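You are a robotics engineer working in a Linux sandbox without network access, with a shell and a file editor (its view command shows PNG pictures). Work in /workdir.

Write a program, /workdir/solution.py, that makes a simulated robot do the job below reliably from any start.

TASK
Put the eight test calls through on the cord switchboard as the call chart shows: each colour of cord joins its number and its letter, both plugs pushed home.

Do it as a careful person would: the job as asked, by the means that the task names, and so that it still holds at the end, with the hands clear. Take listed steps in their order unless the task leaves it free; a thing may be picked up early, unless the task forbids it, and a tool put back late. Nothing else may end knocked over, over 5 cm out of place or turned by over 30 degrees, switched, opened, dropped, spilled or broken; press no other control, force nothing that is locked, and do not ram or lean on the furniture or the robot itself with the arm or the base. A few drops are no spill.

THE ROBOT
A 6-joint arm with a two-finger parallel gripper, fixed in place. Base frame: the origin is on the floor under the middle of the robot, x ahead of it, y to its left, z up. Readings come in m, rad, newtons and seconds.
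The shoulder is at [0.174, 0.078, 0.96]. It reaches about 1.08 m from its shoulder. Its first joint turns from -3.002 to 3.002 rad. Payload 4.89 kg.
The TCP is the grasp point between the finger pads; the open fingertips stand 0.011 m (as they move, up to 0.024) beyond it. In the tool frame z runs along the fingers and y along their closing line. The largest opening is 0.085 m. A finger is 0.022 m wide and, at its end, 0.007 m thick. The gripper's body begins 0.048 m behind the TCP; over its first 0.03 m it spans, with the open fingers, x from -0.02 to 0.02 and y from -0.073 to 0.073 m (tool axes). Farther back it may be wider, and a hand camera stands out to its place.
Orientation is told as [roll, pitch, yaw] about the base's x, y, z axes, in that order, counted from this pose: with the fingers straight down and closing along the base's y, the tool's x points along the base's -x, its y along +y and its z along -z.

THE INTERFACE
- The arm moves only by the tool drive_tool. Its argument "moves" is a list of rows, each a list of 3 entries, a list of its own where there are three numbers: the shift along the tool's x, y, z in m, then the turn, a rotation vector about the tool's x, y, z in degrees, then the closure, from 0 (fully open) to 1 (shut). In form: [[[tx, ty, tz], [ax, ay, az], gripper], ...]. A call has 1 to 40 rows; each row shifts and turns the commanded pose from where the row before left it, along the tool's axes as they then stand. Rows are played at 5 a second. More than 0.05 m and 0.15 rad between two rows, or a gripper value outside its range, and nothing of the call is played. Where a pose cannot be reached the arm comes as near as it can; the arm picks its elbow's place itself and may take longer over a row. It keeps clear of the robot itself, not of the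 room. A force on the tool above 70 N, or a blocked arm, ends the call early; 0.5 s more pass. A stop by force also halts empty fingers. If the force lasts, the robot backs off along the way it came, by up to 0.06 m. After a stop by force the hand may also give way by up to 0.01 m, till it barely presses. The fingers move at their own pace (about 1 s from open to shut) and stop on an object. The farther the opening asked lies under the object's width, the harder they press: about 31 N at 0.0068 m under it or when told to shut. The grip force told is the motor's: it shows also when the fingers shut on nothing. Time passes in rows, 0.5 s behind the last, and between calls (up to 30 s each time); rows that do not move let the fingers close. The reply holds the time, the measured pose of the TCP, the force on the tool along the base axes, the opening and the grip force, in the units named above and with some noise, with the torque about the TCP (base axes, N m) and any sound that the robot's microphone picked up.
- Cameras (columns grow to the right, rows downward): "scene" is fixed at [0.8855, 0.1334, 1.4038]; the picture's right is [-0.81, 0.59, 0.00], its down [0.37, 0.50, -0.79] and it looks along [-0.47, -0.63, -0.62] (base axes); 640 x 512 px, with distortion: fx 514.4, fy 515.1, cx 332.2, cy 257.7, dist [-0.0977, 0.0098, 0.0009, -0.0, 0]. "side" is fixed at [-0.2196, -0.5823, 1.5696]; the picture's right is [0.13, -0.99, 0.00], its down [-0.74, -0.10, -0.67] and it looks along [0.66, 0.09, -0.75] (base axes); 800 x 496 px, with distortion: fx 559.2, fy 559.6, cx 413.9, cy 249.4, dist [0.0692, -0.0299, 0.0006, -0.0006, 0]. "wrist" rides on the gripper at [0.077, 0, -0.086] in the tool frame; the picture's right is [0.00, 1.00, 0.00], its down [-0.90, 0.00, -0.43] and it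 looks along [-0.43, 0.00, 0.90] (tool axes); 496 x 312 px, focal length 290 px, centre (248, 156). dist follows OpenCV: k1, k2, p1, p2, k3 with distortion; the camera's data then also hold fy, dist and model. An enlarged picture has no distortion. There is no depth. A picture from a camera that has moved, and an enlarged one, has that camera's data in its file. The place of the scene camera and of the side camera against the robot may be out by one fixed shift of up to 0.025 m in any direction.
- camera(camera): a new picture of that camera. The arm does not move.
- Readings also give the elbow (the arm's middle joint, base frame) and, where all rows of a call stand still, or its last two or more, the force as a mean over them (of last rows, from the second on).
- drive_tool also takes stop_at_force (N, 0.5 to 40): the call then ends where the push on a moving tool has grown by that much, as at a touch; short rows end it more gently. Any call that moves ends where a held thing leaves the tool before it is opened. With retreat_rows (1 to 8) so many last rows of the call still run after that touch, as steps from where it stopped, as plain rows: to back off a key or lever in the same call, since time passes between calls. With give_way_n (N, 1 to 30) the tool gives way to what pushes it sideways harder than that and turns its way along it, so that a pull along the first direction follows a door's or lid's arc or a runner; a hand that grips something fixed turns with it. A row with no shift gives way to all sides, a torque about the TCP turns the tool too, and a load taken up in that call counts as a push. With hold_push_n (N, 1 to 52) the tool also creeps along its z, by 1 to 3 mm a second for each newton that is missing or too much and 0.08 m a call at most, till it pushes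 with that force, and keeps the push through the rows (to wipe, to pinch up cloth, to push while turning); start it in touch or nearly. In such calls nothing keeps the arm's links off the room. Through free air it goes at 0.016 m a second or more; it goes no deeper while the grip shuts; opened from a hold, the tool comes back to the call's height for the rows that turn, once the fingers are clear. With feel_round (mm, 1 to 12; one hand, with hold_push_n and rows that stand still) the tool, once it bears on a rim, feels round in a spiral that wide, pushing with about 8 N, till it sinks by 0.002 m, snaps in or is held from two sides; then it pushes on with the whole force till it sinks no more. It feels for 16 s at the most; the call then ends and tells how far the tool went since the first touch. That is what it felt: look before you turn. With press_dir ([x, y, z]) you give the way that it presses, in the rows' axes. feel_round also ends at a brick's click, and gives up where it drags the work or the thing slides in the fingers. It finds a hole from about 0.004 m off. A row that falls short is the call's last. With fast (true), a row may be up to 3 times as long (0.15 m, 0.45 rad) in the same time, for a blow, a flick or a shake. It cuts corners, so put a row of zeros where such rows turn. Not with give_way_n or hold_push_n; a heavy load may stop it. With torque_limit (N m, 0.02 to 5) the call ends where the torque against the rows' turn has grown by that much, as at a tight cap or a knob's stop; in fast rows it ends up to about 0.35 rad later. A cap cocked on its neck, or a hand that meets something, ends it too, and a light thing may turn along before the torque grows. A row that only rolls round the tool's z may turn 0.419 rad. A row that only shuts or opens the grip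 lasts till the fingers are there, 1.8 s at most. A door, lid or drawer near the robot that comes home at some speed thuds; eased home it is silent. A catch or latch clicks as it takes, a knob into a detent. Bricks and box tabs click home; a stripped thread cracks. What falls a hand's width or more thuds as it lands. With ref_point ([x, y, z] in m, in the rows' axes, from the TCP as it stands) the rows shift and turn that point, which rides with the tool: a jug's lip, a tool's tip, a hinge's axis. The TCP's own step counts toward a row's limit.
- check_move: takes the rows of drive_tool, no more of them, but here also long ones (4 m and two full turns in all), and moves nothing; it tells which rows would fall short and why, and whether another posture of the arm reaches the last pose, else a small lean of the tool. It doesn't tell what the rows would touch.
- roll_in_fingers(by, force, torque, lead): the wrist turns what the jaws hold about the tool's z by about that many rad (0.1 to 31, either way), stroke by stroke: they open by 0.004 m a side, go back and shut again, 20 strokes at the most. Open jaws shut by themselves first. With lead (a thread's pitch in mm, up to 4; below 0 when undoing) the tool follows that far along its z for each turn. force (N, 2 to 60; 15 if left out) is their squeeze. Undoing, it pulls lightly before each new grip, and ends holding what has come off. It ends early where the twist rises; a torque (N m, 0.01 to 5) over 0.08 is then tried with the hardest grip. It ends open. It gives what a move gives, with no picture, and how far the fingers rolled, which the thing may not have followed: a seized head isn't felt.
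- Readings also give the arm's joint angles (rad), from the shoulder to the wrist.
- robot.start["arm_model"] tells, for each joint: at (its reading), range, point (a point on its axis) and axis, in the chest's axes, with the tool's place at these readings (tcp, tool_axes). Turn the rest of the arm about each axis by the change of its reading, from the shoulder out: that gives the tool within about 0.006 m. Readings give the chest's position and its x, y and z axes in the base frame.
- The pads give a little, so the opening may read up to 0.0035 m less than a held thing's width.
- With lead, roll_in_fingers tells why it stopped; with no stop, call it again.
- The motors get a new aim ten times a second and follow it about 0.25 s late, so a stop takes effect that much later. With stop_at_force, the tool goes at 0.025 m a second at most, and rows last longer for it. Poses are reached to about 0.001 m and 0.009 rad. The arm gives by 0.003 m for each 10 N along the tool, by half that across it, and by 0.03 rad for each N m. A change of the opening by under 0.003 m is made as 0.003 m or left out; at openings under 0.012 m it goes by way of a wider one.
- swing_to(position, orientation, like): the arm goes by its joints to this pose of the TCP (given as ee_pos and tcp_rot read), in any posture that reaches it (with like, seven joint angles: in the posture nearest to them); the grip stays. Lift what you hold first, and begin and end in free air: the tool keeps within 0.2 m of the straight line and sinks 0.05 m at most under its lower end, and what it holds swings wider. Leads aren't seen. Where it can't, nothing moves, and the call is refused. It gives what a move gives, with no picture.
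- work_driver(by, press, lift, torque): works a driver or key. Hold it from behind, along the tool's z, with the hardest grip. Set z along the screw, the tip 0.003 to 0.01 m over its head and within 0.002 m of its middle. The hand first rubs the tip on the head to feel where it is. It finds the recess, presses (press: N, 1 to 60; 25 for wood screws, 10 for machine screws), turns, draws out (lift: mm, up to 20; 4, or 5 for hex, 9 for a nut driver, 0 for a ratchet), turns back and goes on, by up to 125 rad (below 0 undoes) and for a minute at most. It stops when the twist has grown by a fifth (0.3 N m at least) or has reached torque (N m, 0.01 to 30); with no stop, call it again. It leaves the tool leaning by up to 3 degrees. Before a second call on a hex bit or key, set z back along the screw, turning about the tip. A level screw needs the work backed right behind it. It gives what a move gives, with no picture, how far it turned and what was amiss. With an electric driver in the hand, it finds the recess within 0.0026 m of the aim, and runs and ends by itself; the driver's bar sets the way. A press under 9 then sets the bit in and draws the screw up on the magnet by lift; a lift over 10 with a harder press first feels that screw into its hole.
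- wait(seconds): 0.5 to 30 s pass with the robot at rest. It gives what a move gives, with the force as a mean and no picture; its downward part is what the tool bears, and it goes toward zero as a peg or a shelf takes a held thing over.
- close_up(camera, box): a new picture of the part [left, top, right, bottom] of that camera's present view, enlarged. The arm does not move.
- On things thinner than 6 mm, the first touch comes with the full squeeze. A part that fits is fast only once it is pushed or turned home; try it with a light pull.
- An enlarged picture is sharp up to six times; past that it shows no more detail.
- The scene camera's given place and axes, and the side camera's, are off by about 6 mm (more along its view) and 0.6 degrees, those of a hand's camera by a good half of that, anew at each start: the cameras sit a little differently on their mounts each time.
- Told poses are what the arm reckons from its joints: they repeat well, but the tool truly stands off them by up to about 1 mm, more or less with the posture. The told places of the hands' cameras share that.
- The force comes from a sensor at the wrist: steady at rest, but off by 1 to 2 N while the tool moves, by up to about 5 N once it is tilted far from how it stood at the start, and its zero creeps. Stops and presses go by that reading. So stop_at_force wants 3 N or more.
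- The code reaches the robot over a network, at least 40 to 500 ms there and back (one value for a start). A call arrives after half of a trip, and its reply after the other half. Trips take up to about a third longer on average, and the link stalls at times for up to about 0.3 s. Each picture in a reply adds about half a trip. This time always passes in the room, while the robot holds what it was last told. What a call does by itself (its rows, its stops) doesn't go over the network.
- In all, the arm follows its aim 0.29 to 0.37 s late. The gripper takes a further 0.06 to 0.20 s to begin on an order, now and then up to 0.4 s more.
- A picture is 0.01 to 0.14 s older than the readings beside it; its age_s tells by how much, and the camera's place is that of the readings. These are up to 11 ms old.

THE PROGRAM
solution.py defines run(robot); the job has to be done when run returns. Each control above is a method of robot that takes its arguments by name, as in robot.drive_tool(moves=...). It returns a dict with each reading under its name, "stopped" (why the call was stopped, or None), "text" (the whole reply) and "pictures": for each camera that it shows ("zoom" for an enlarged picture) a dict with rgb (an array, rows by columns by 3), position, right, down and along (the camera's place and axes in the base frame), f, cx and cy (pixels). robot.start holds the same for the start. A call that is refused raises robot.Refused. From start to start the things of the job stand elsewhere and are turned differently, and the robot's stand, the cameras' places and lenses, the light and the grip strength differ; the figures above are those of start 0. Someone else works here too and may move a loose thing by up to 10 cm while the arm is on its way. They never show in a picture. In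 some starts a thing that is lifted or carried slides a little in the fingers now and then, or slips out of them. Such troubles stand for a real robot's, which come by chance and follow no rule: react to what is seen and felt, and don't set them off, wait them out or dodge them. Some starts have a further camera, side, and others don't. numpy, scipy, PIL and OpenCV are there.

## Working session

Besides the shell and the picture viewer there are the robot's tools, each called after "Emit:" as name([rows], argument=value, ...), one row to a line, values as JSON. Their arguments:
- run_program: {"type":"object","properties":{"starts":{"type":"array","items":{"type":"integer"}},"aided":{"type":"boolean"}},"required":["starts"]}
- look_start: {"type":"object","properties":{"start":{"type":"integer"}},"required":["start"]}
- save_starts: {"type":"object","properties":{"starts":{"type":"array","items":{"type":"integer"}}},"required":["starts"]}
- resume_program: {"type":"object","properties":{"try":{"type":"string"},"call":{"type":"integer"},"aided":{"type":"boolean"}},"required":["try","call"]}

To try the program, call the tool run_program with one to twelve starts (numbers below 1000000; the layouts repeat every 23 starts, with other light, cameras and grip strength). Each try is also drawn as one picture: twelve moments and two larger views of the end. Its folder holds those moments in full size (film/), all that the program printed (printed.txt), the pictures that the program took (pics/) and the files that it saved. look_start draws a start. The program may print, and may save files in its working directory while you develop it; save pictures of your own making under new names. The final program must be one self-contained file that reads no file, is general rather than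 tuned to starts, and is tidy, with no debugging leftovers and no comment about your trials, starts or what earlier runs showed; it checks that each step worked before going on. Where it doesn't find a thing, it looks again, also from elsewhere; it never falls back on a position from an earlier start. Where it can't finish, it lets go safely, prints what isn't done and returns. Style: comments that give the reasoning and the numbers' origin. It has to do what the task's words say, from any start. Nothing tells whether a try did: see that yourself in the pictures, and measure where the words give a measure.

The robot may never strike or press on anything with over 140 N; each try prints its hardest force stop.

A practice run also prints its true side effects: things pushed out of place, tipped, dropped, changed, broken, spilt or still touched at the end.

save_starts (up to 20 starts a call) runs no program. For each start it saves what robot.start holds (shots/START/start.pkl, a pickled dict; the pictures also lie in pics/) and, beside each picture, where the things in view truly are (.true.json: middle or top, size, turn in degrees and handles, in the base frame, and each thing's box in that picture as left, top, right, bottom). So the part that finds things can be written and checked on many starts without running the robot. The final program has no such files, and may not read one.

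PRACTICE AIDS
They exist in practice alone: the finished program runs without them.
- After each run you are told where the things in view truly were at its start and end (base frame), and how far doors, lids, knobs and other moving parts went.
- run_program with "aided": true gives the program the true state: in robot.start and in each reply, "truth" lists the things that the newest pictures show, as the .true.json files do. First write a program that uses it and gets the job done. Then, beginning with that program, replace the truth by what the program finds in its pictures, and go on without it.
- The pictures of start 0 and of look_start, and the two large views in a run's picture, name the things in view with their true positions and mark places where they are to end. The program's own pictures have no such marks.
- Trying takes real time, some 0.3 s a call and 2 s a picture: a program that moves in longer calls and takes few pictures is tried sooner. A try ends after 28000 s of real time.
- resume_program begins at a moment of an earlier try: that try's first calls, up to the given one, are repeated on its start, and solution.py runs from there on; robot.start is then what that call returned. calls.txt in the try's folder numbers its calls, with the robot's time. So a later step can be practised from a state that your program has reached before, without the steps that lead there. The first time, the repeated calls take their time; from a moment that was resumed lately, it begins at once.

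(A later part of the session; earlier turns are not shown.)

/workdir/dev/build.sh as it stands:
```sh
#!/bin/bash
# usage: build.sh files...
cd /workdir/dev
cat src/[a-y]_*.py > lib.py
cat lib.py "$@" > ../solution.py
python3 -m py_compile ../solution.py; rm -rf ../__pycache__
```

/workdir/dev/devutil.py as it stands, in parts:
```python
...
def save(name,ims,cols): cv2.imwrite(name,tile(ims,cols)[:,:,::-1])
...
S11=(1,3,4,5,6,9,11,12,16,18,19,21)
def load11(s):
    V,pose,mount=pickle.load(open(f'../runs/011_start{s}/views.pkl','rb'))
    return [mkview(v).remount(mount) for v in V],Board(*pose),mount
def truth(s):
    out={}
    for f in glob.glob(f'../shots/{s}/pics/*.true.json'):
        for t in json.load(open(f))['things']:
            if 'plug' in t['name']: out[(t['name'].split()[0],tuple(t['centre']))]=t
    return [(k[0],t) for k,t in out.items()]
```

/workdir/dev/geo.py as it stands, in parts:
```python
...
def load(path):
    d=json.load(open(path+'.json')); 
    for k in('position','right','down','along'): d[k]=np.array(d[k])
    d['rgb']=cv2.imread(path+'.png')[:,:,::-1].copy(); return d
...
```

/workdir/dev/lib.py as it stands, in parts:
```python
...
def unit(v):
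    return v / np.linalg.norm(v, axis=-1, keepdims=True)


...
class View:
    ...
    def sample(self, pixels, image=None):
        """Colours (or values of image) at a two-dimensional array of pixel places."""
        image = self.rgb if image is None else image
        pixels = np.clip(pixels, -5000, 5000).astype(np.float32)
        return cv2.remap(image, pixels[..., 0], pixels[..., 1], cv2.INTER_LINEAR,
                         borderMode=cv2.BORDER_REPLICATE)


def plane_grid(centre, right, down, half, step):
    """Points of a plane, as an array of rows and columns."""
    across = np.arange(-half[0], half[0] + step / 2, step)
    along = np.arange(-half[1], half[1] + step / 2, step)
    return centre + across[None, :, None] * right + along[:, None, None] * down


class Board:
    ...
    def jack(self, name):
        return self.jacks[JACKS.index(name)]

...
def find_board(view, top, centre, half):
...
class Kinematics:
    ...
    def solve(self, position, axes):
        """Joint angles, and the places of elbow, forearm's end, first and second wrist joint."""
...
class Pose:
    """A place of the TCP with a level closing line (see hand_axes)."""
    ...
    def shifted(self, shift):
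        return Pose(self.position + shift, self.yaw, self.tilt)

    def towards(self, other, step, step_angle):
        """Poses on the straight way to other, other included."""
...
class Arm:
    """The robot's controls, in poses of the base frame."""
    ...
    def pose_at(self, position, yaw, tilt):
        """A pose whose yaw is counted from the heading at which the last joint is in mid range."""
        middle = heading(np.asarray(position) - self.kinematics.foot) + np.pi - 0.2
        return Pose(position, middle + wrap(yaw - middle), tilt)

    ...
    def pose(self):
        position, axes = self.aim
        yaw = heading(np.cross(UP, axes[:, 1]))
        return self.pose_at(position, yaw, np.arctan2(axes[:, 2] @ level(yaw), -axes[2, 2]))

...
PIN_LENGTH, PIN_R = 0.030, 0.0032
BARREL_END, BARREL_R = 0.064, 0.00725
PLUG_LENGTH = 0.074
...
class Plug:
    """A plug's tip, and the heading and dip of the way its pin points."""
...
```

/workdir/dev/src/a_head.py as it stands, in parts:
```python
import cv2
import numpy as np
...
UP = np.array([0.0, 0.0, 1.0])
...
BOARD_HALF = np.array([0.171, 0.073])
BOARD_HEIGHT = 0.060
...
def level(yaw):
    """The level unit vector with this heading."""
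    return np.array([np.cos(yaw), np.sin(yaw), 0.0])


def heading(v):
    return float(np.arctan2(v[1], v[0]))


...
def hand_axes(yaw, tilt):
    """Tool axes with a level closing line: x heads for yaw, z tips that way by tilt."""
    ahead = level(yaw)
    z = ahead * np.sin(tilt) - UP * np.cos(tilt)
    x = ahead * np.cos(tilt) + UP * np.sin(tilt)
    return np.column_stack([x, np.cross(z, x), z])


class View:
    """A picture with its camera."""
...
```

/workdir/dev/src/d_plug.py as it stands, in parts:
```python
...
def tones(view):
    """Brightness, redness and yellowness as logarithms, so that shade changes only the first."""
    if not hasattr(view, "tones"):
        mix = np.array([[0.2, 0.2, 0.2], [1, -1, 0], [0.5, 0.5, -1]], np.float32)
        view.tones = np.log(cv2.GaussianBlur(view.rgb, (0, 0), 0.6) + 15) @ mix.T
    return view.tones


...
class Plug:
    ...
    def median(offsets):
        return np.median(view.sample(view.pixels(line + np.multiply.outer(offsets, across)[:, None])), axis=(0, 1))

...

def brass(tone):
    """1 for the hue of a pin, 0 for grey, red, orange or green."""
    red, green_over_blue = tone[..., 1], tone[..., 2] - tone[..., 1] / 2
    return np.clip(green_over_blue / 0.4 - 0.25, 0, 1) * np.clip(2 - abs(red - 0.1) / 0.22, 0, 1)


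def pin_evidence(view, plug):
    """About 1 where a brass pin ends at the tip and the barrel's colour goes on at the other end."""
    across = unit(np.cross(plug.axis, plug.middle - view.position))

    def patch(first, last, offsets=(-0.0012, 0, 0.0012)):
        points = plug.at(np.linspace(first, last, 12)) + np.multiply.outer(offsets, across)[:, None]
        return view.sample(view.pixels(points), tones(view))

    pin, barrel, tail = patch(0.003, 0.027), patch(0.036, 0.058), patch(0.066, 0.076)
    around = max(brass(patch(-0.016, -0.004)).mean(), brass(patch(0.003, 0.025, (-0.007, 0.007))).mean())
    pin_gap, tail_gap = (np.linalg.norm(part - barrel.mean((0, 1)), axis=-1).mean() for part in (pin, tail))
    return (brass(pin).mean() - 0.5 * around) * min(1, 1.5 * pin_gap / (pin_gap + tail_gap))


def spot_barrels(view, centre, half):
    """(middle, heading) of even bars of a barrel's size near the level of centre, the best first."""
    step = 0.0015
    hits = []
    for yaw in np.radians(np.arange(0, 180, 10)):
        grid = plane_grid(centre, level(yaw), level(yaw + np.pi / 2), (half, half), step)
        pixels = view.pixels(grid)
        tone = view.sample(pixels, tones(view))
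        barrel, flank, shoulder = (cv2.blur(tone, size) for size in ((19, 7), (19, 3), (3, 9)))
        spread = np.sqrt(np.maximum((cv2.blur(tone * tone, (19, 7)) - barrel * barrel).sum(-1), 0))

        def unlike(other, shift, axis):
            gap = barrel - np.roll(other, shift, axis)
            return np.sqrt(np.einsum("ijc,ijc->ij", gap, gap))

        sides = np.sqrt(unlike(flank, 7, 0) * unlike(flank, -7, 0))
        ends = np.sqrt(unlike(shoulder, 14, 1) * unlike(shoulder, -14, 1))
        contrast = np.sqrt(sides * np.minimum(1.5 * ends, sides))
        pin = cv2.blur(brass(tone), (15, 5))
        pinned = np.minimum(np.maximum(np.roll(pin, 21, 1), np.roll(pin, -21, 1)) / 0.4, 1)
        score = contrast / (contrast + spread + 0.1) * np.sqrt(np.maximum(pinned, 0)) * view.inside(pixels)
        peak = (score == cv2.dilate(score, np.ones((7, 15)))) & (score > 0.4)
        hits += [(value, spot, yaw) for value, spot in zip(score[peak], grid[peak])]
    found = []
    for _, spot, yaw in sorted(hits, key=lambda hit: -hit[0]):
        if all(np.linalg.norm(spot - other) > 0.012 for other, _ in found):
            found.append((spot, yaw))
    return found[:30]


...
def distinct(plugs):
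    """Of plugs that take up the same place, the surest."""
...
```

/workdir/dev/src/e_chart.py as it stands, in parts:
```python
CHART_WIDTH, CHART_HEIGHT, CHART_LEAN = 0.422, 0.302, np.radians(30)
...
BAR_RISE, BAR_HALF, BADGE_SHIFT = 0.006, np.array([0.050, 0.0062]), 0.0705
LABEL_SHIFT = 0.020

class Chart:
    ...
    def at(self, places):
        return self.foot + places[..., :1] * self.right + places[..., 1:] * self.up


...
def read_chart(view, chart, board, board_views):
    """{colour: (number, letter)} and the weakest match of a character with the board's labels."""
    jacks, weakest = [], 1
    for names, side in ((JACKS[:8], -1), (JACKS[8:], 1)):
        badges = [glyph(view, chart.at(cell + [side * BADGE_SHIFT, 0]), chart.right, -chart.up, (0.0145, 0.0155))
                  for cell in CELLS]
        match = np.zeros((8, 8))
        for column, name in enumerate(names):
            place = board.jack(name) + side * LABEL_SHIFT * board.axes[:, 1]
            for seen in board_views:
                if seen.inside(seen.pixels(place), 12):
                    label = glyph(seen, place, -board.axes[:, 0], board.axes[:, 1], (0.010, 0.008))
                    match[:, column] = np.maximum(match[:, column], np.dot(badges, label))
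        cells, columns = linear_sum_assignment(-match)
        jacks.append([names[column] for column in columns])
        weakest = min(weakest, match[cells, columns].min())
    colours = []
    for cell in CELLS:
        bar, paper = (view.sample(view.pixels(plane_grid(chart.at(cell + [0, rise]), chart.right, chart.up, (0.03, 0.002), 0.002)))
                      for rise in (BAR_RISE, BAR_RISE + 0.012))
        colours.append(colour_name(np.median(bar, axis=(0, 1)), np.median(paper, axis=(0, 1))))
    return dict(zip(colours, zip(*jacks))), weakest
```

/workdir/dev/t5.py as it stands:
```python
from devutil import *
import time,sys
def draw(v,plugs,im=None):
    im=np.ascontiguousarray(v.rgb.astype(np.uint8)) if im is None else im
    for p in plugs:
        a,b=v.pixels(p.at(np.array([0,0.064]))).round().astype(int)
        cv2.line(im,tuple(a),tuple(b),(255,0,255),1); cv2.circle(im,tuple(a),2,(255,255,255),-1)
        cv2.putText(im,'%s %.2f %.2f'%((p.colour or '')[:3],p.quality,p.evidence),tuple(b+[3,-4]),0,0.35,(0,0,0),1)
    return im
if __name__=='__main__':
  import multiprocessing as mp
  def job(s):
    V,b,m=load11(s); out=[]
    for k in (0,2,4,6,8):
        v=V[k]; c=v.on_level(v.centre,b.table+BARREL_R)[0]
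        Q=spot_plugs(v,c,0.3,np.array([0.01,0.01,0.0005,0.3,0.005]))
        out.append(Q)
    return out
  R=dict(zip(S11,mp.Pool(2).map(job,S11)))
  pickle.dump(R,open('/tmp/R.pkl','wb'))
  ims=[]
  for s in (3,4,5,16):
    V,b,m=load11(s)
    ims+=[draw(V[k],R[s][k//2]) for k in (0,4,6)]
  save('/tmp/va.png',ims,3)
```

View /tmp/va.png

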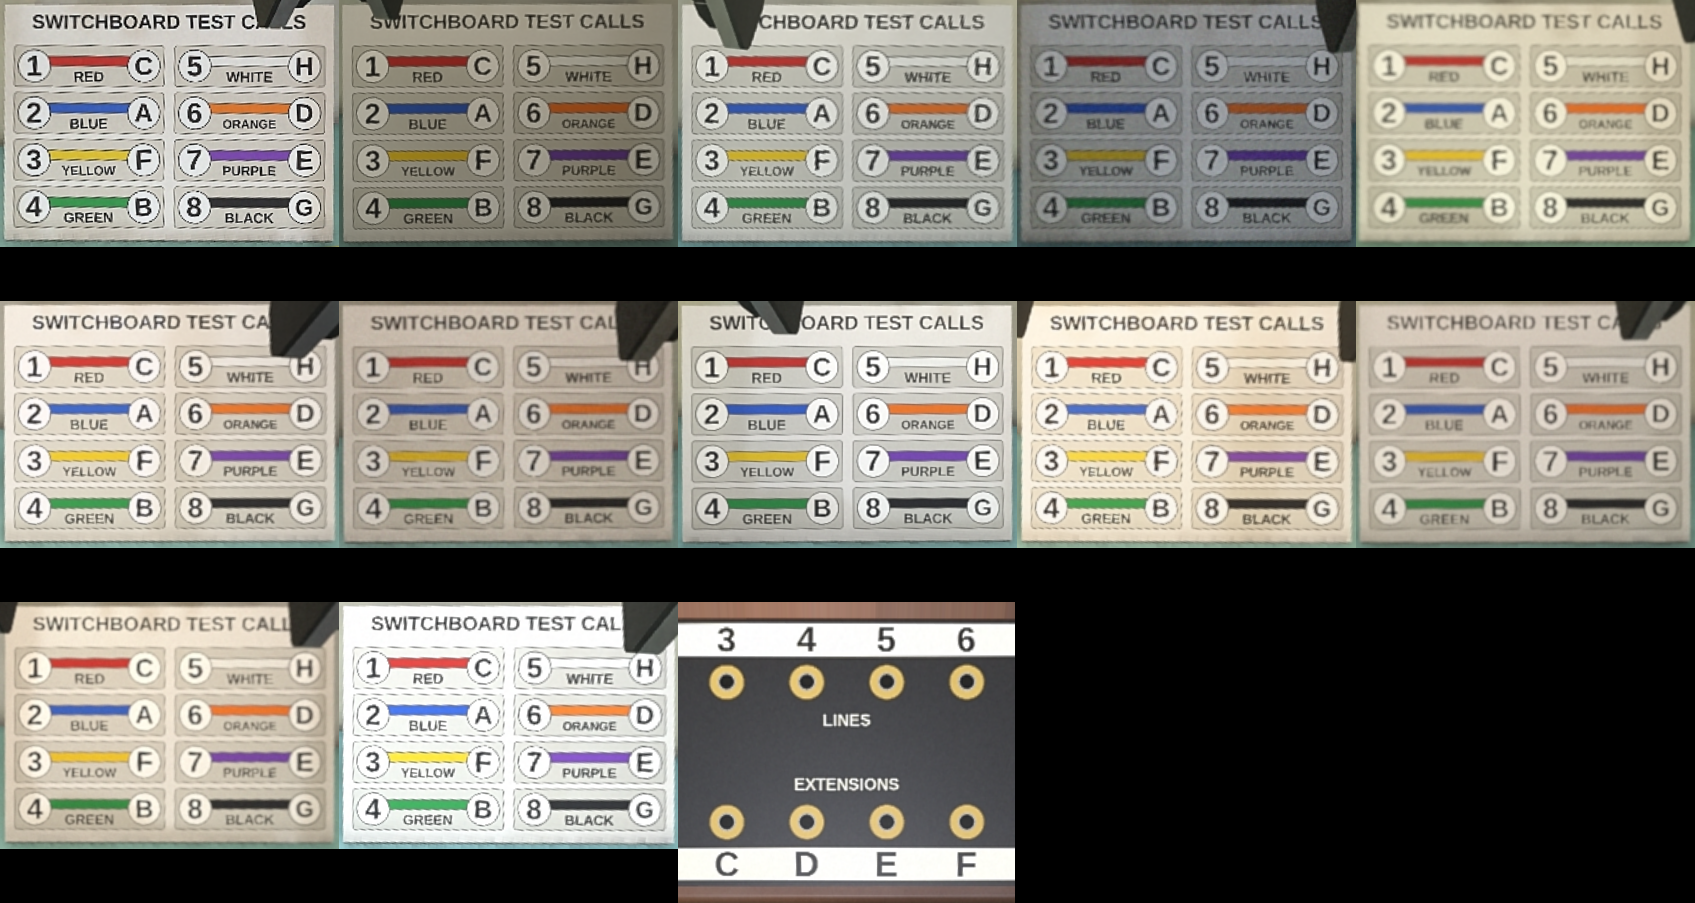

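```bash
cd /workdir/dev; sed -i 's/^LABEL_SHIFT = 0.020/LABEL_SHIFT = 0.021/; s/(0.010, 0.008))/(0.010, 0.0075))/' src/e_chart.py
cat > src/f_room.py <<'E'

PAD_CORNER = np.array([-0.011, 0.0, 0.024])


def box_points(low, high, step):
    """Points on the faces of a box."""
    lines = [np.linspace(a, b, int(np.ceil(abs(b - a) / step)) + 1) for a, b in zip(low, high)]
    points = np.stack(np.meshgrid(*lines), -1).reshape(-1, 3)
    return points[np.any(np.isclose(points, low) | np.isclose(points, high), axis=1)]


@lru_cache(maxsize=None)
def hand_points(opening):
    """The hand's skin in tool axes, for openings up to about 0.04 m."""
    inner = opening / 2
    finger = np.vstack([box_points((-0.011, inner, 0.006), (0.011, inner + 0.007, 0.024), 0.006),
                        box_points((-0.011, inner, -0.014), (0.011, inner + 0.013, 0.006), 0.008),
                        box_points((-0.014, inner + 0.004, -0.040), (0.014, inner + 0.031, -0.020), 0.014)])
    angles = np.radians(np.arange(0, 360, 30))
    body = [(0.042 * np.cos(a), 0.042 * np.sin(a), z) for a in angles for z in np.arange(-0.1, -0.25, -0.025)]
    camera = [(x, y, z) for x, z in ((0.064, -0.092), (0.086, -0.083), (0.097, -0.107), (0.075, -0.116), (0.05, -0.1))
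              for y in (-0.018, 0, 0.018)]
    return np.vstack([finger, finger * [1, -1, 1], body, camera,
                      box_points((-0.02, -0.055 - inner / 2, -0.080), (0.02, 0.055 + inner / 2, -0.048), 0.016),
                      box_points((-0.053, -0.017, -0.122), (-0.032, 0.017, -0.084), 0.019)])


def box_distance(local, half):
    excess = np.abs(local) - half
    return np.linalg.norm(np.maximum(excess, 0), axis=-1) + np.minimum(excess.max(-1), 0)


def plug_distance(points, plug):
    back = np.clip((plug.tip - points) @ plug.axis, 0, PLUG_LENGTH)
    radius = np.where((back > PIN_LENGTH - 0.003) & (back < BARREL_END + 0.003), BARREL_R, PIN_R)
    return np.linalg.norm(points - plug.at(back), axis=-1) - radius


class Room:
    """What the hand has to keep clear of: table, board, chart and seated plugs."""

    def __init__(self, kinematics, board):
        self.kinematics, self.board = kinematics, board
        self.chart = None
        self.seated = {}

    def standing(self, jack):
        return Plug([*(self.board.jack(jack) - PIN_LENGTH * UP), 0, np.pi / 2])

    def distance(self, points):
        """From each point to the nearest thing that stands on the table."""
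        half = np.append(BOARD_HALF, BOARD_HEIGHT)
        gap = box_distance(self.board.local(points) + BOARD_HEIGHT * UP, half)
        if self.chart:
            # The chart counts as solid behind its face, where its stand is, and 0.01 m larger all round.
            chart, local = self.chart, points - self.chart.foot
            face = np.cross(chart.right, chart.up)
            gap = np.minimum(gap, np.max([local @ face, abs(local @ chart.right) - CHART_WIDTH / 2,
                                          local[..., 2] - CHART_HEIGHT * chart.up[2]], axis=0) - 0.01)
        if self.seated:
            local = self.board.local(points)[..., None, :] - self.board.local(np.array([*map(self.board.jack, self.seated)]))
            above = local[..., 2] - (PLUG_LENGTH - PIN_LENGTH)
            aside = np.hypot(local[..., 0], local[..., 1]) - BARREL_R
            gap = np.minimum(gap, np.maximum(above, aside).min(-1))
        return gap

    def clearance(self, pose, opening):
        """The least gap between the robot and the room, or -1 where the arm cannot take the pose."""
        solution = self.kinematics.solve(pose.position, pose.axes)
        if solution is None:
            return -1
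        angles, joints = solution
        limits = self.kinematics.range
        if angles[2] < 0.3 or np.sin(angles[4]) < 0.25 or np.any((angles < limits[:, 0] + 0.08) | (angles > limits[:, 1] - 0.08)):
            return -1
        hand = pose.position + hand_points(opening) @ pose.axes.T
        arm = np.vstack([joints[1:], (joints[0] + joints[1]) / 2])
        links = np.minimum(self.distance(arm), arm[:, 2] - self.board.table).min() - 0.075
        # Only the fingers may come down to the table.
        low = np.min(hand[:, 2] + 0.01 * (hand_points(opening)[:, 2] > 0)) - self.board.table
        return min(self.distance(hand).min(), links, low)


class Grasp:
    """A hold on a plug's barrel, with the fingers leaning back over its cord by the given angle."""

    def __init__(self, plug, lean, table):
        self.plug, self.lean = plug, lean
        tilt = lean - plug.dip
        axes = hand_axes(plug.yaw, tilt)
        centre = plug.at(PIN_LENGTH + 0.006 + 0.022 * np.cos(lean))
        under = np.cos(plug.dip) * UP + np.sin(plug.dip) * level(plug.yaw)
        lowest = min((axes @ (corner - PAD_CORNER))[2] for corner in (PAD_CORNER, PAD_CORNER * [-1, 1, 1]))
        self.depth = min(0.009, (centre[2] + lowest - table - 0.0012) / under[2])
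        self.position = centre - self.depth * under - axes @ PAD_CORNER
        self.tilt = tilt
        self.tip = axes.T @ (plug.tip - self.position)
E
sed -i 's/^import cv2/from functools import lru_cache\n\nimport cv2/' src/a_head.py; ./build.sh
cat > t7.py <<'E'
from devutil import *
class R: pass
for s in range(23):
    st=pickle.load(open(f'../shots/{s}/start.pkl','rb')); r=R(); r.start=st; arm=Arm(r)
    sc,b=find_board(View(st['pictures']['scene']),0.80,np.array([0.3,-0.3,0]),0.9)
    room=Room(arm.kinematics,b); out=[]
    if s==0: print(arm.kinematics.range)
    seen=[]
    for name,t in truth(s):
        c=np.array(t['centre']); d=level(np.radians(t['yaw']+90))
        if any(np.linalg.norm(c-o)<0.005 for o in seen): continue
        seen.append(c)
        if d@b.axes[:,0]*b.local(c)[0]>0 and abs(b.local(c)[0])>0.1: d=-d
        p=Plug([*(c+d*0.037)[:2],0.7473,heading(d),0]); ok=[]
        for lean in range(0,70,5):
            g=Grasp(p,np.radians(lean),0.74); pose=arm.pose_at(g.position,p.yaw,g.tilt)
            if room.clearance(pose,0.028)>0.003 and room.clearance(pose.shifted(UP*0.06),0.028)>0: ok.append(lean)
        if 55 not in ok: out.append('%s%s r%.2f %s'%(name[:3],b.local(c)[:2].round(2),np.hypot(*(c-arm.kinematics.foot)[:2]),(ok[0],ok[-1]) if ok else 'NONE'))
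    print(s,len(seen),'; '.join(sorted(out)))
E
python3 t7.py
```

```text
[[-2.9671  2.9671]
 [-1.6581  1.9548]
 [ 0.0349  2.8623]
 [-1.1519  4.7648]
 [-2.9671  2.9671]
 [-3.0543  3.0543]]
0 10 yel[-0.19 -0.18] r0.91 NONE; yel[-0.2  -0.14] r0.87 (0, 10)
1 10 blu[ 0.26 -0.12] r0.83 (0, 40); red[-0.28 -0.03] r0.80 (0, 50); whi[ 0.23 -0.25] r0.95 NONE; whi[ 0.25 -0.2 ] r0.91 NONE; yel[-0.23 -0.15] r0.89 (0, 5); yel[-0.24 -0.19] r0.94 NONE
2 10 whi[ 0.26 -0.06] r0.82 (0, 45); yel[-0.27 -0.08] r0.82 (0, 45); yel[-0.27 -0.13] r0.87 (0, 30)
3 10 red[-0.23  0.03] r0.75 (0, 50); yel[-0.24 -0.1 ] r0.87 (0, 15); yel[-0.25 -0.15] r0.91 NONE
4 10 
5 10 blu[ 0.13 -0.17] r0.82 (0, 50); whi[ 0.25 -0.2 ] r0.86 (0, 50); yel[-0.3  -0.15] r0.89 (0, 15); yel[-0.31 -0.19] r0.93 NONE
6 10 yel[-0.25 -0.16] r0.90 (0, 5); yel[-0.27 -0.2 ] r0.95 NONE
7 10 red[-0.26 -0.01] r0.80 (0, 35); red[-0.27  0.04] r0.76 (0, 45); yel[-0.18 -0.18] r0.93 NONE; yel[-0.19 -0.13] r0.89 (0, 5)
8 10 whi[ 0.14 -0.26] r0.83 (0, 50); yel[-0.17 -0.17] r0.85 (0, 10); yel[-0.19 -0.13] r0.82 (0, 15)
9 10 yel[-0.24 -0.19] r0.91 (0, 0); yel[-0.25 -0.15] r0.87 (0, 10)
10 10 whi[ 0.18 -0.2 ] r0.79 (0, 50); yel[-0.22 -0.13] r0.78 (0, 45)
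11 10 blu[ 0.11 -0.16] r0.82 (0, 50); blu[ 0.12 -0.11] r0.78 NONE; whi[ 0.25 -0.18] r0.88 (0, 5); whi[ 0.28 -0.14] r0.85 (0, 10); yel[-0.18 -0.21] r0.87 (0, 10); yel[-0.19 -0.17] r0.83 (0, 25)
12 10 gre[0.12 0.13] r0.54 NONE; gre[0.15 0.16] r0.50 (0, 45); yel[-0.22 -0.18] r0.92 (20, 50); yel[-0.24 -0.22] r0.97 NONE
13 10 red[-0.26  0.06] r0.73 (0, 50); yel[-0.27 -0.07] r0.82 (0, 25); yel[-0.28 -0.11] r0.86 (0, 15)
14 10 red[-0.23  0.07] r0.80 (0, 35); red[-0.23  0.12] r0.76 (0, 50); whi[ 0.24 -0.2 ] r1.00 NONE; yel[-0.22 -0.05] r0.91 (0, 0); yel[-0.22 -0.09] r0.95 NONE
15 10 yel[-0.22 -0.24] r0.91 (0, 0); yel[-0.23 -0.19] r0.87 (0, 15)
16 10 blu[ 0.29 -0.04] r0.84 (0, 45); red[-0.27 -0.08] r0.83 (0, 35); red[-0.28 -0.05] r0.80 (0, 25); whi[ 0.23 -0.18] r0.95 NONE; whi[ 0.24 -0.23] r0.99 NONE; yel[-0.12 -0.2 ] r0.92 NONE; yel[-0.13 -0.16] r0.88 (0, 20)
17 10 whi[ 0.21 -0.15] r0.85 (0, 35); yel[-0.31 -0.09] r0.83 (0, 35); yel[-0.31 -0.13] r0.87 (0, 20)
18 10 blu[ 0.27 -0.07] r0.84 (0, 50); red[-0.27 -0.02] r0.79 (0, 40); red[-0.28  0.02] r0.76 (0, 50); whi[ 0.23 -0.16] r0.91 NONE; whi[ 0.23 -0.2 ] r0.96 NONE; yel[-0.2  -0.14] r0.88 (0, 15); yel[-0.2  -0.18] r0.93 NONE
19 10 whi[ 0.27 -0.12] r0.84 (0, 20); whi[ 0.28 -0.08] r0.80 (0, 35); yel[-0.26 -0.08] r0.82 (0, 35); yel[-0.26 -0.12] r0.86 (0, 20)
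20 10 whi[ 0.17 -0.28] r0.91 NONE; whi[ 0.19 -0.24] r0.88 (0, 5); yel[-0.3  -0.15] r0.85 (0, 20); yel[-0.3  -0.19] r0.89 (0, 5)
21 10 red[-0.27  0.03] r0.75 (0, 45); red[-0.27 -0.01] r0.79 (0, 35); whi[ 0.24 -0.16] r0.85 (0, 30); whi[ 0.25 -0.12] r0.81 (0, 50); yel[-0.27 -0.14] r0.90 (0, 5); yel[-0.27 -0.18] r0.94 NONE
22 10 blu[ 0.28 -0.06] r0.81 (0, 50); whi[ 0.25 -0.21] r0.95 NONE; yel[-0.27 -0.12] r0.87 (0, 10); yel[-0.27 -0.16] r0.91 NONE
```

```bash
cd /workdir/dev; cat > t7.py <<'E'
from devutil import *
class R: pass
for s in range(23):
    st=pickle.load(open(f'../shots/{s}/start.pkl','rb')); r=R(); r.start=st; arm=Arm(r)
    sc,b=find_board(View(st['pictures']['scene']),0.80,np.array([0.3,-0.3,0]),0.9)
    room=Room(arm.kinematics,b); out={}
    seen=[]
    for name,t in truth(s):
        c=np.array(t['centre']); d=level(np.radians(t['yaw']+90))
        if any(np.linalg.norm(c-o)<0.005 for o in seen): continue
        seen.append(c)
        if d@b.axes[:,0]*b.local(c)[0]>0 and abs(b.local(c)[0])>0.1: d=-d
        res=[]
        for leans in ((55,),(25,30,35,40,45,50),(-50,-40,-30,-20,-10,0,10,20)):
            best=99
            for skew in sorted(range(-60,61,5),key=abs):
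                for lean in leans:
                    yaw=heading(d)+np.radians(skew)+(lean<0)*np.pi
                    p=Plug([*(c-d*0.01+level(yaw)*0.047)[:2],0.7473,yaw,0])
                    g=Grasp(p,np.radians(abs(lean)),0.74); pose=arm.pose_at(g.position,p.yaw,g.tilt)
                    if room.clearance(pose,0.032)>0.003 and room.clearance(pose.shifted(-0.04*pose.axes[:,2]),0.032)>0: best=abs(skew); break
                if best<99: break
            res.append(best)
        out.setdefault(name,[]).append(res)
    print(s,{k[:3]:np.min(v,0).tolist() for k,v in out.items() if np.min(v,0)[0]>0})
E
python3 t7.py
```

```text
0 {'yel': [35, 25, 0]}
1 {'blu': [5, 0, 0], 'yel': [25, 20, 0], 'whi': [40, 40, 0]}
2 {'yel': [10, 0, 0], 'whi': [5, 0, 0]}
3 {'yel': [30, 15, 0]}
4 {}
5 {'yel': [20, 10, 0]}
6 {'yel': [15, 10, 0]}
7 {'red': [15, 0, 0], 'yel': [30, 20, 0]}
8 {'yel': [55, 30, 0]}
9 {'yel': [30, 20, 0]}
10 {'yel': [10, 0, 0]}
11 {'blu': [5, 0, 0], 'yel': [25, 0, 0], 'whi': [50, 35, 0]}
12 {'yel': [5, 0, 0], 'gre': [5, 0, 0]}
13 {'red': [5, 0, 0], 'yel': [25, 0, 0]}
14 {'red': [10, 0, 0], 'yel': [30, 25, 0]}
15 {'yel': [30, 15, 0]}
16 {'red': [15, 0, 0], 'yel': [20, 5, 0], 'whi': [25, 25, 15]}
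17 {'yel': [20, 0, 0], 'whi': [5, 0, 0]}
18 {'red': [10, 0, 0], 'yel': [20, 10, 0], 'whi': [30, 25, 0]}
19 {'yel': [15, 0, 0], 'whi': [20, 0, 0]}
20 {'yel': [25, 5, 0], 'whi': [40, 30, 0]}
21 {'red': [15, 0, 0], 'yel': [25, 20, 0], 'whi': [10, 0, 0]}
22 {'yel': [30, 20, 0]}
```

```bash
cd /workdir/dev; python3 - <<'E'
s=open('src/f_room.py').read()
i=s.index('class Grasp')
s=s[:i]+'''    def way_clear(self, poses, opening, margin=0.004):
        return all(self.clearance(pose, opening) > margin
                   for first, last in zip(poses, poses[1:]) for pose in first.towards(last, 0.02, 0.1))

    def aloft(self, pose, height):
        """The pose with the fingers straight down, at this height or above and drawn in till it is in reach."""
        position = np.append(pose.position[:2], max(pose.position[2], self.board.table + height))
        inward = unit((self.kinematics.foot - position) * [1, 1, 0])
        for draw in np.arange(0, 0.4, 0.02):
            raised = Pose(position + draw * inward, pose.yaw, 0)
            if self.clearance(raised.shifted(-0.015 * inward), WIDE) > 0.005:
                break
        return raised

    def climb(self, pose, height, opening):
        """A clear way from pose up to the cruising height, or None."""
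        top = self.aloft(pose, height)
        for back, rise in ((0, 0.08), (0.08, 0), (0, 0.04), (0.04, 0), (0, 0)):
            if pose.position[2] + rise <= top.position[2] or not back + rise:
                way = [pose, pose.shifted(rise * UP - back * pose.axes[:, 2]), top]
                if self.way_clear(way, opening, 0.002):
                    return way
        return None


class Grasp:
    """A hold on a plug's barrel, with the fingers leaning back over its cord by the given angle."""

    def __init__(self, plug, lean, table, skew=0.0):
        self.plug, self.lean, self.skew = plug, lean, skew
        back = min(PIN_LENGTH + 0.006 + 0.022 * np.cos(lean), 0.054) if lean >= 0 else 0.040
        centre = plug.at(back)
        # A negative lean turns the hand round, so that the camera stays on its upper side.
        tilt = lean - plug.dip
        self.yaw, self.tilt = plug.yaw + skew + np.pi * (lean < 0), -tilt if lean < 0 else tilt
        axes = hand_axes(self.yaw, self.tilt)
        over = np.cos(plug.dip) * UP + np.sin(plug.dip) * level(plug.yaw + skew)
        lowest = min(0, (axes @ (PAD_CORNER * [-2, 0, 0]))[2])
        self.depth = min(0.009, (centre[2] + lowest - table - 0.0013) / over[2])
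        self.position = centre - self.depth * over - axes @ PAD_CORNER
        frame = hand_axes(0, lean) @ axes.T
        self.held = Plug([*(frame @ (centre - self.position) + back * level(0)), 0, 0], plug.colour)
'''
s=s.replace("PAD_CORNER = np.array([-0.011, 0.0, 0.024])","PAD_CORNER = np.array([-0.011, 0.0, 0.024])\nWIDE, NARROW, HELD = 0.030, 0.023, 0.0145")
s=s.replace("        self.seated = {}\n","        self.seated = {}\n        self.outline = None\n")
s=s.replace("    def clearance(",'''    def inland(self, point):
        """How far inside the table's outline a point lies."""
        return cv2.pointPolygonTest(self.outline, (float(point[0]), float(point[1])), True)

    def clearance(''')
s+='''

def table_outline(views, board):
    """The convex outline of what has the colour of the table round the board."""
    grid = plane_grid(board.centre - BOARD_HEIGHT * UP, board.axes[:, 0], board.axes[:, 1], (0.7, 0.5), 0.005)
    gap = box_distance(board.local(grid)[..., :2], BOARD_HALF)
    seen = [(view.sample(pixels, tones(view))[..., 1:], view.inside(pixels, 2))
            for view in views for pixels in [view.pixels(grid)]]
    table = np.median(np.concatenate([hue[inside & (gap > 0.05) & (gap < 0.15) & (board.local(grid)[..., 1] < 0.07)]
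                                      for hue, inside in seen]), axis=0)
    like = np.any([inside & (np.linalg.norm((hue - table) * [1, 0.6], axis=-1) < 0.1) for hue, inside in seen], axis=0)
    like = cv2.morphologyEx(np.uint8(like), cv2.MORPH_OPEN, np.ones((3, 3))) | (gap < 0.03)
    _, parts = cv2.connectedComponents(cv2.morphologyEx(np.uint8(like), cv2.MORPH_CLOSE, np.ones((5, 5))))
    return cv2.convexHull(np.float32(grid[parts == parts[tuple(np.array(parts.shape) // 2)]][:, :2]))
'''
open('src/f_room.py','w').write(s)

s=open('src/d_plug.py').read()
i=s.index('def brass(tone)'); j=s.index('def spot_barrels')
s=s[:i]+'''def brass(tone):
    """1 for the hue of a pin, 0 for grey, red, orange or green."""
    red, green_over_blue = tone[..., 1], tone[..., 2] - tone[..., 1] / 2
    return np.clip(green_over_blue / 0.3 - 0.3, 0, 1) * np.clip(2 - abs(red - 0.1) / 0.22, 0, 1)


def likeness(tone, colour, ground):
    """1 for the given tone, 0 for that of the ground or for any other."""
    span = colour - ground
    share = (tone - ground) @ span / (span @ span + 1e-3)
    stray = np.linalg.norm(tone - ground - share[..., None] * span, axis=-1)
    return np.clip(np.minimum(share, 1) - stray / (np.linalg.norm(span) + 0.1), 0, 1)


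def pin_evidence(view, plug):
    """About 1 where a brass pin ends at the tip and a cord of the barrel's colour leaves the other end."""
    across = unit(np.cross(plug.axis, plug.middle - view.position))

    def patch(first, last, offsets=(-0.0015, 0, 0.0015)):
        points = plug.at(np.linspace(first, last, 12)) + np.multiply.outer(offsets, across)[:, None]
        return view.sample(view.pixels(points), tones(view))

    flanks = patch(0.003, 0.025, (-0.008, 0.008))
    barrel, ground = np.median(patch(0.036, 0.058), axis=(0, 1)), np.median(flanks, axis=(0, 1))
    # A yellow cord looks like a pin, but it goes on where a pin would end.
    sweep = np.linspace(-0.009, 0.009, 13)
    ahead, behind = (likeness(patch(*stretch, sweep), barrel, ground).max(0).mean()
                     for stretch in ((-0.014, -0.004), (0.098, 0.108)))
    return (brass(patch(0.003, 0.027)).mean() - 0.5 * brass(flanks).mean()) * np.clip(0.8 + 0.4 * (behind - ahead), 0, 1)


'''+s[j:]
open('src/d_plug.py','w').write(s)
E
./build.sh; OMP_NUM_THREADS=1 python3 t5.py; cat > t8.py <<'E'
from devutil import *
R=pickle.load(open('/tmp/R.pkl','rb')); ims=[]
for s in S11:
    V,b,m=load11(s)
    o=table_outline([V[k] for k in (0,2,4,6,8,10)],b)
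    v=View(pickle.load(open(f'../shots/{s}/start.pkl','rb'))['pictures']['scene'])
    im=np.ascontiguousarray(v.rgb.astype(np.uint8))
    px=v.pixels(np.column_stack([o[:,0],np.full(len(o),0.74)])).astype(np.int32)
    cv2.polylines(im,[px],True,(255,0,0),2); ims.append(cv2.resize(im,(400,320),interpolation=cv2.INTER_AREA))
    P=distinct([p for Q in R[s] for p in Q])
    print(s,' '.join('%s%.2f%s'%(p.colour[:3],p.score,'' if (b.centre-p.middle)@p.axis>0 else 'R') for p in sorted(P,key=lambda p:p.colour)))
save('/tmp/va.png',ims,4)
E
python3 t8.py
```

```text
1 bla0.85 bla0.85 bla0.37 blu0.90 blu0.84 gre0.86 gre0.79 ora0.94 ora0.89 pur0.91 pur0.90 red0.93 red0.91 whi0.73 whi0.49 whi0.38 whi0.34R whi0.33 yel0.97 yel0.90
3 bla0.78 bla0.72 bla0.33R blu0.91 blu0.79 gre0.48 gre0.43 ora0.92 ora0.90 pur0.74 pur0.68 red0.85 red0.79 whi0.84 whi0.81 whi0.35 yel0.88 yel0.68R
4 bla0.80 bla0.77 blu0.84 blu0.81 gre0.81 gre0.60 ora0.83 ora0.74 pur0.90 pur0.86 red0.93 red0.83 whi0.68 whi0.55 whi0.42 whi0.35 whi0.35R whi0.32R whi0.31R yel0.59R yel0.50
5 bla0.61 bla0.59 bla0.30R blu0.78 blu0.70 gre0.71 gre0.71 gre0.33R ora0.79 ora0.78 pur0.84 pur0.83 red0.66 red0.60 whi0.75 whi0.59 whi0.35 whi0.31 yel0.83 yel0.73R
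6 bla0.72 bla0.71 blu0.83 blu0.82 gre0.77 gre0.74 ora0.86 ora0.76 pur0.81 pur0.81 red0.85 red0.78 whi0.65 whi0.62 whi0.32R whi0.32R yel0.76 yel0.37 yel0.34
9 bla0.77 bla0.76 blu0.78 blu0.76 gre0.81 gre0.76 ora0.76 ora0.71 pur0.83 pur0.77 red0.75 red0.72 whi0.64 whi0.39 whi0.38R whi0.30R yel0.76 yel0.61R
11 bla0.75 bla0.73 blu0.58 gre0.78 gre0.76 ora0.76 ora0.71 pur0.81 pur0.78 red0.77 red0.72 whi0.64 whi0.45 whi0.35 whi0.32R yel0.65 yel0.58
12 bla0.77 bla0.72 blu0.93 blu0.75 gre0.76 gre0.67 ora0.89 ora0.86 pur0.94 pur0.91 red0.88 red0.85 whi0.76 whi0.58 whi0.41 whi0.35 whi0.31 yel0.83 yel0.60 yel0.37R
16 bla0.78 bla0.67 blu0.86 blu0.82 gre0.81 gre0.76 ora0.75 ora0.63 pur0.85 pur0.84 red0.79 red0.78 whi0.56 whi0.34 whi0.33 whi0.33R yel0.67 yel0.61R yel0.36
18 bla0.73 bla0.67 blu0.83 blu0.83 gre0.73 gre0.70 ora0.94 ora0.93 pur0.88 pur0.86 red0.96 red0.91 whi0.60 whi0.59 whi0.38R yel0.78 yel0.65
19 bla0.76 bla0.72 blu0.89 blu0.86 gre0.72 gre0.55 ora0.86 ora0.85 pur0.89 pur0.84 red0.82 red0.80 whi0.56 whi0.51 whi0.35 whi0.32R whi0.31 whi0.30R yel0.88 yel0.76
21 bla0.80 bla0.79 blu0.75 blu0.70 gre0.83 gre0.82 ora0.72 ora0.40 ora0.36R pur0.80 pur0.76 red0.80 red0.77 whi0.71 whi0.67 whi0.34 whi0.32 whi0.31 yel0.81 yel0.68
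```

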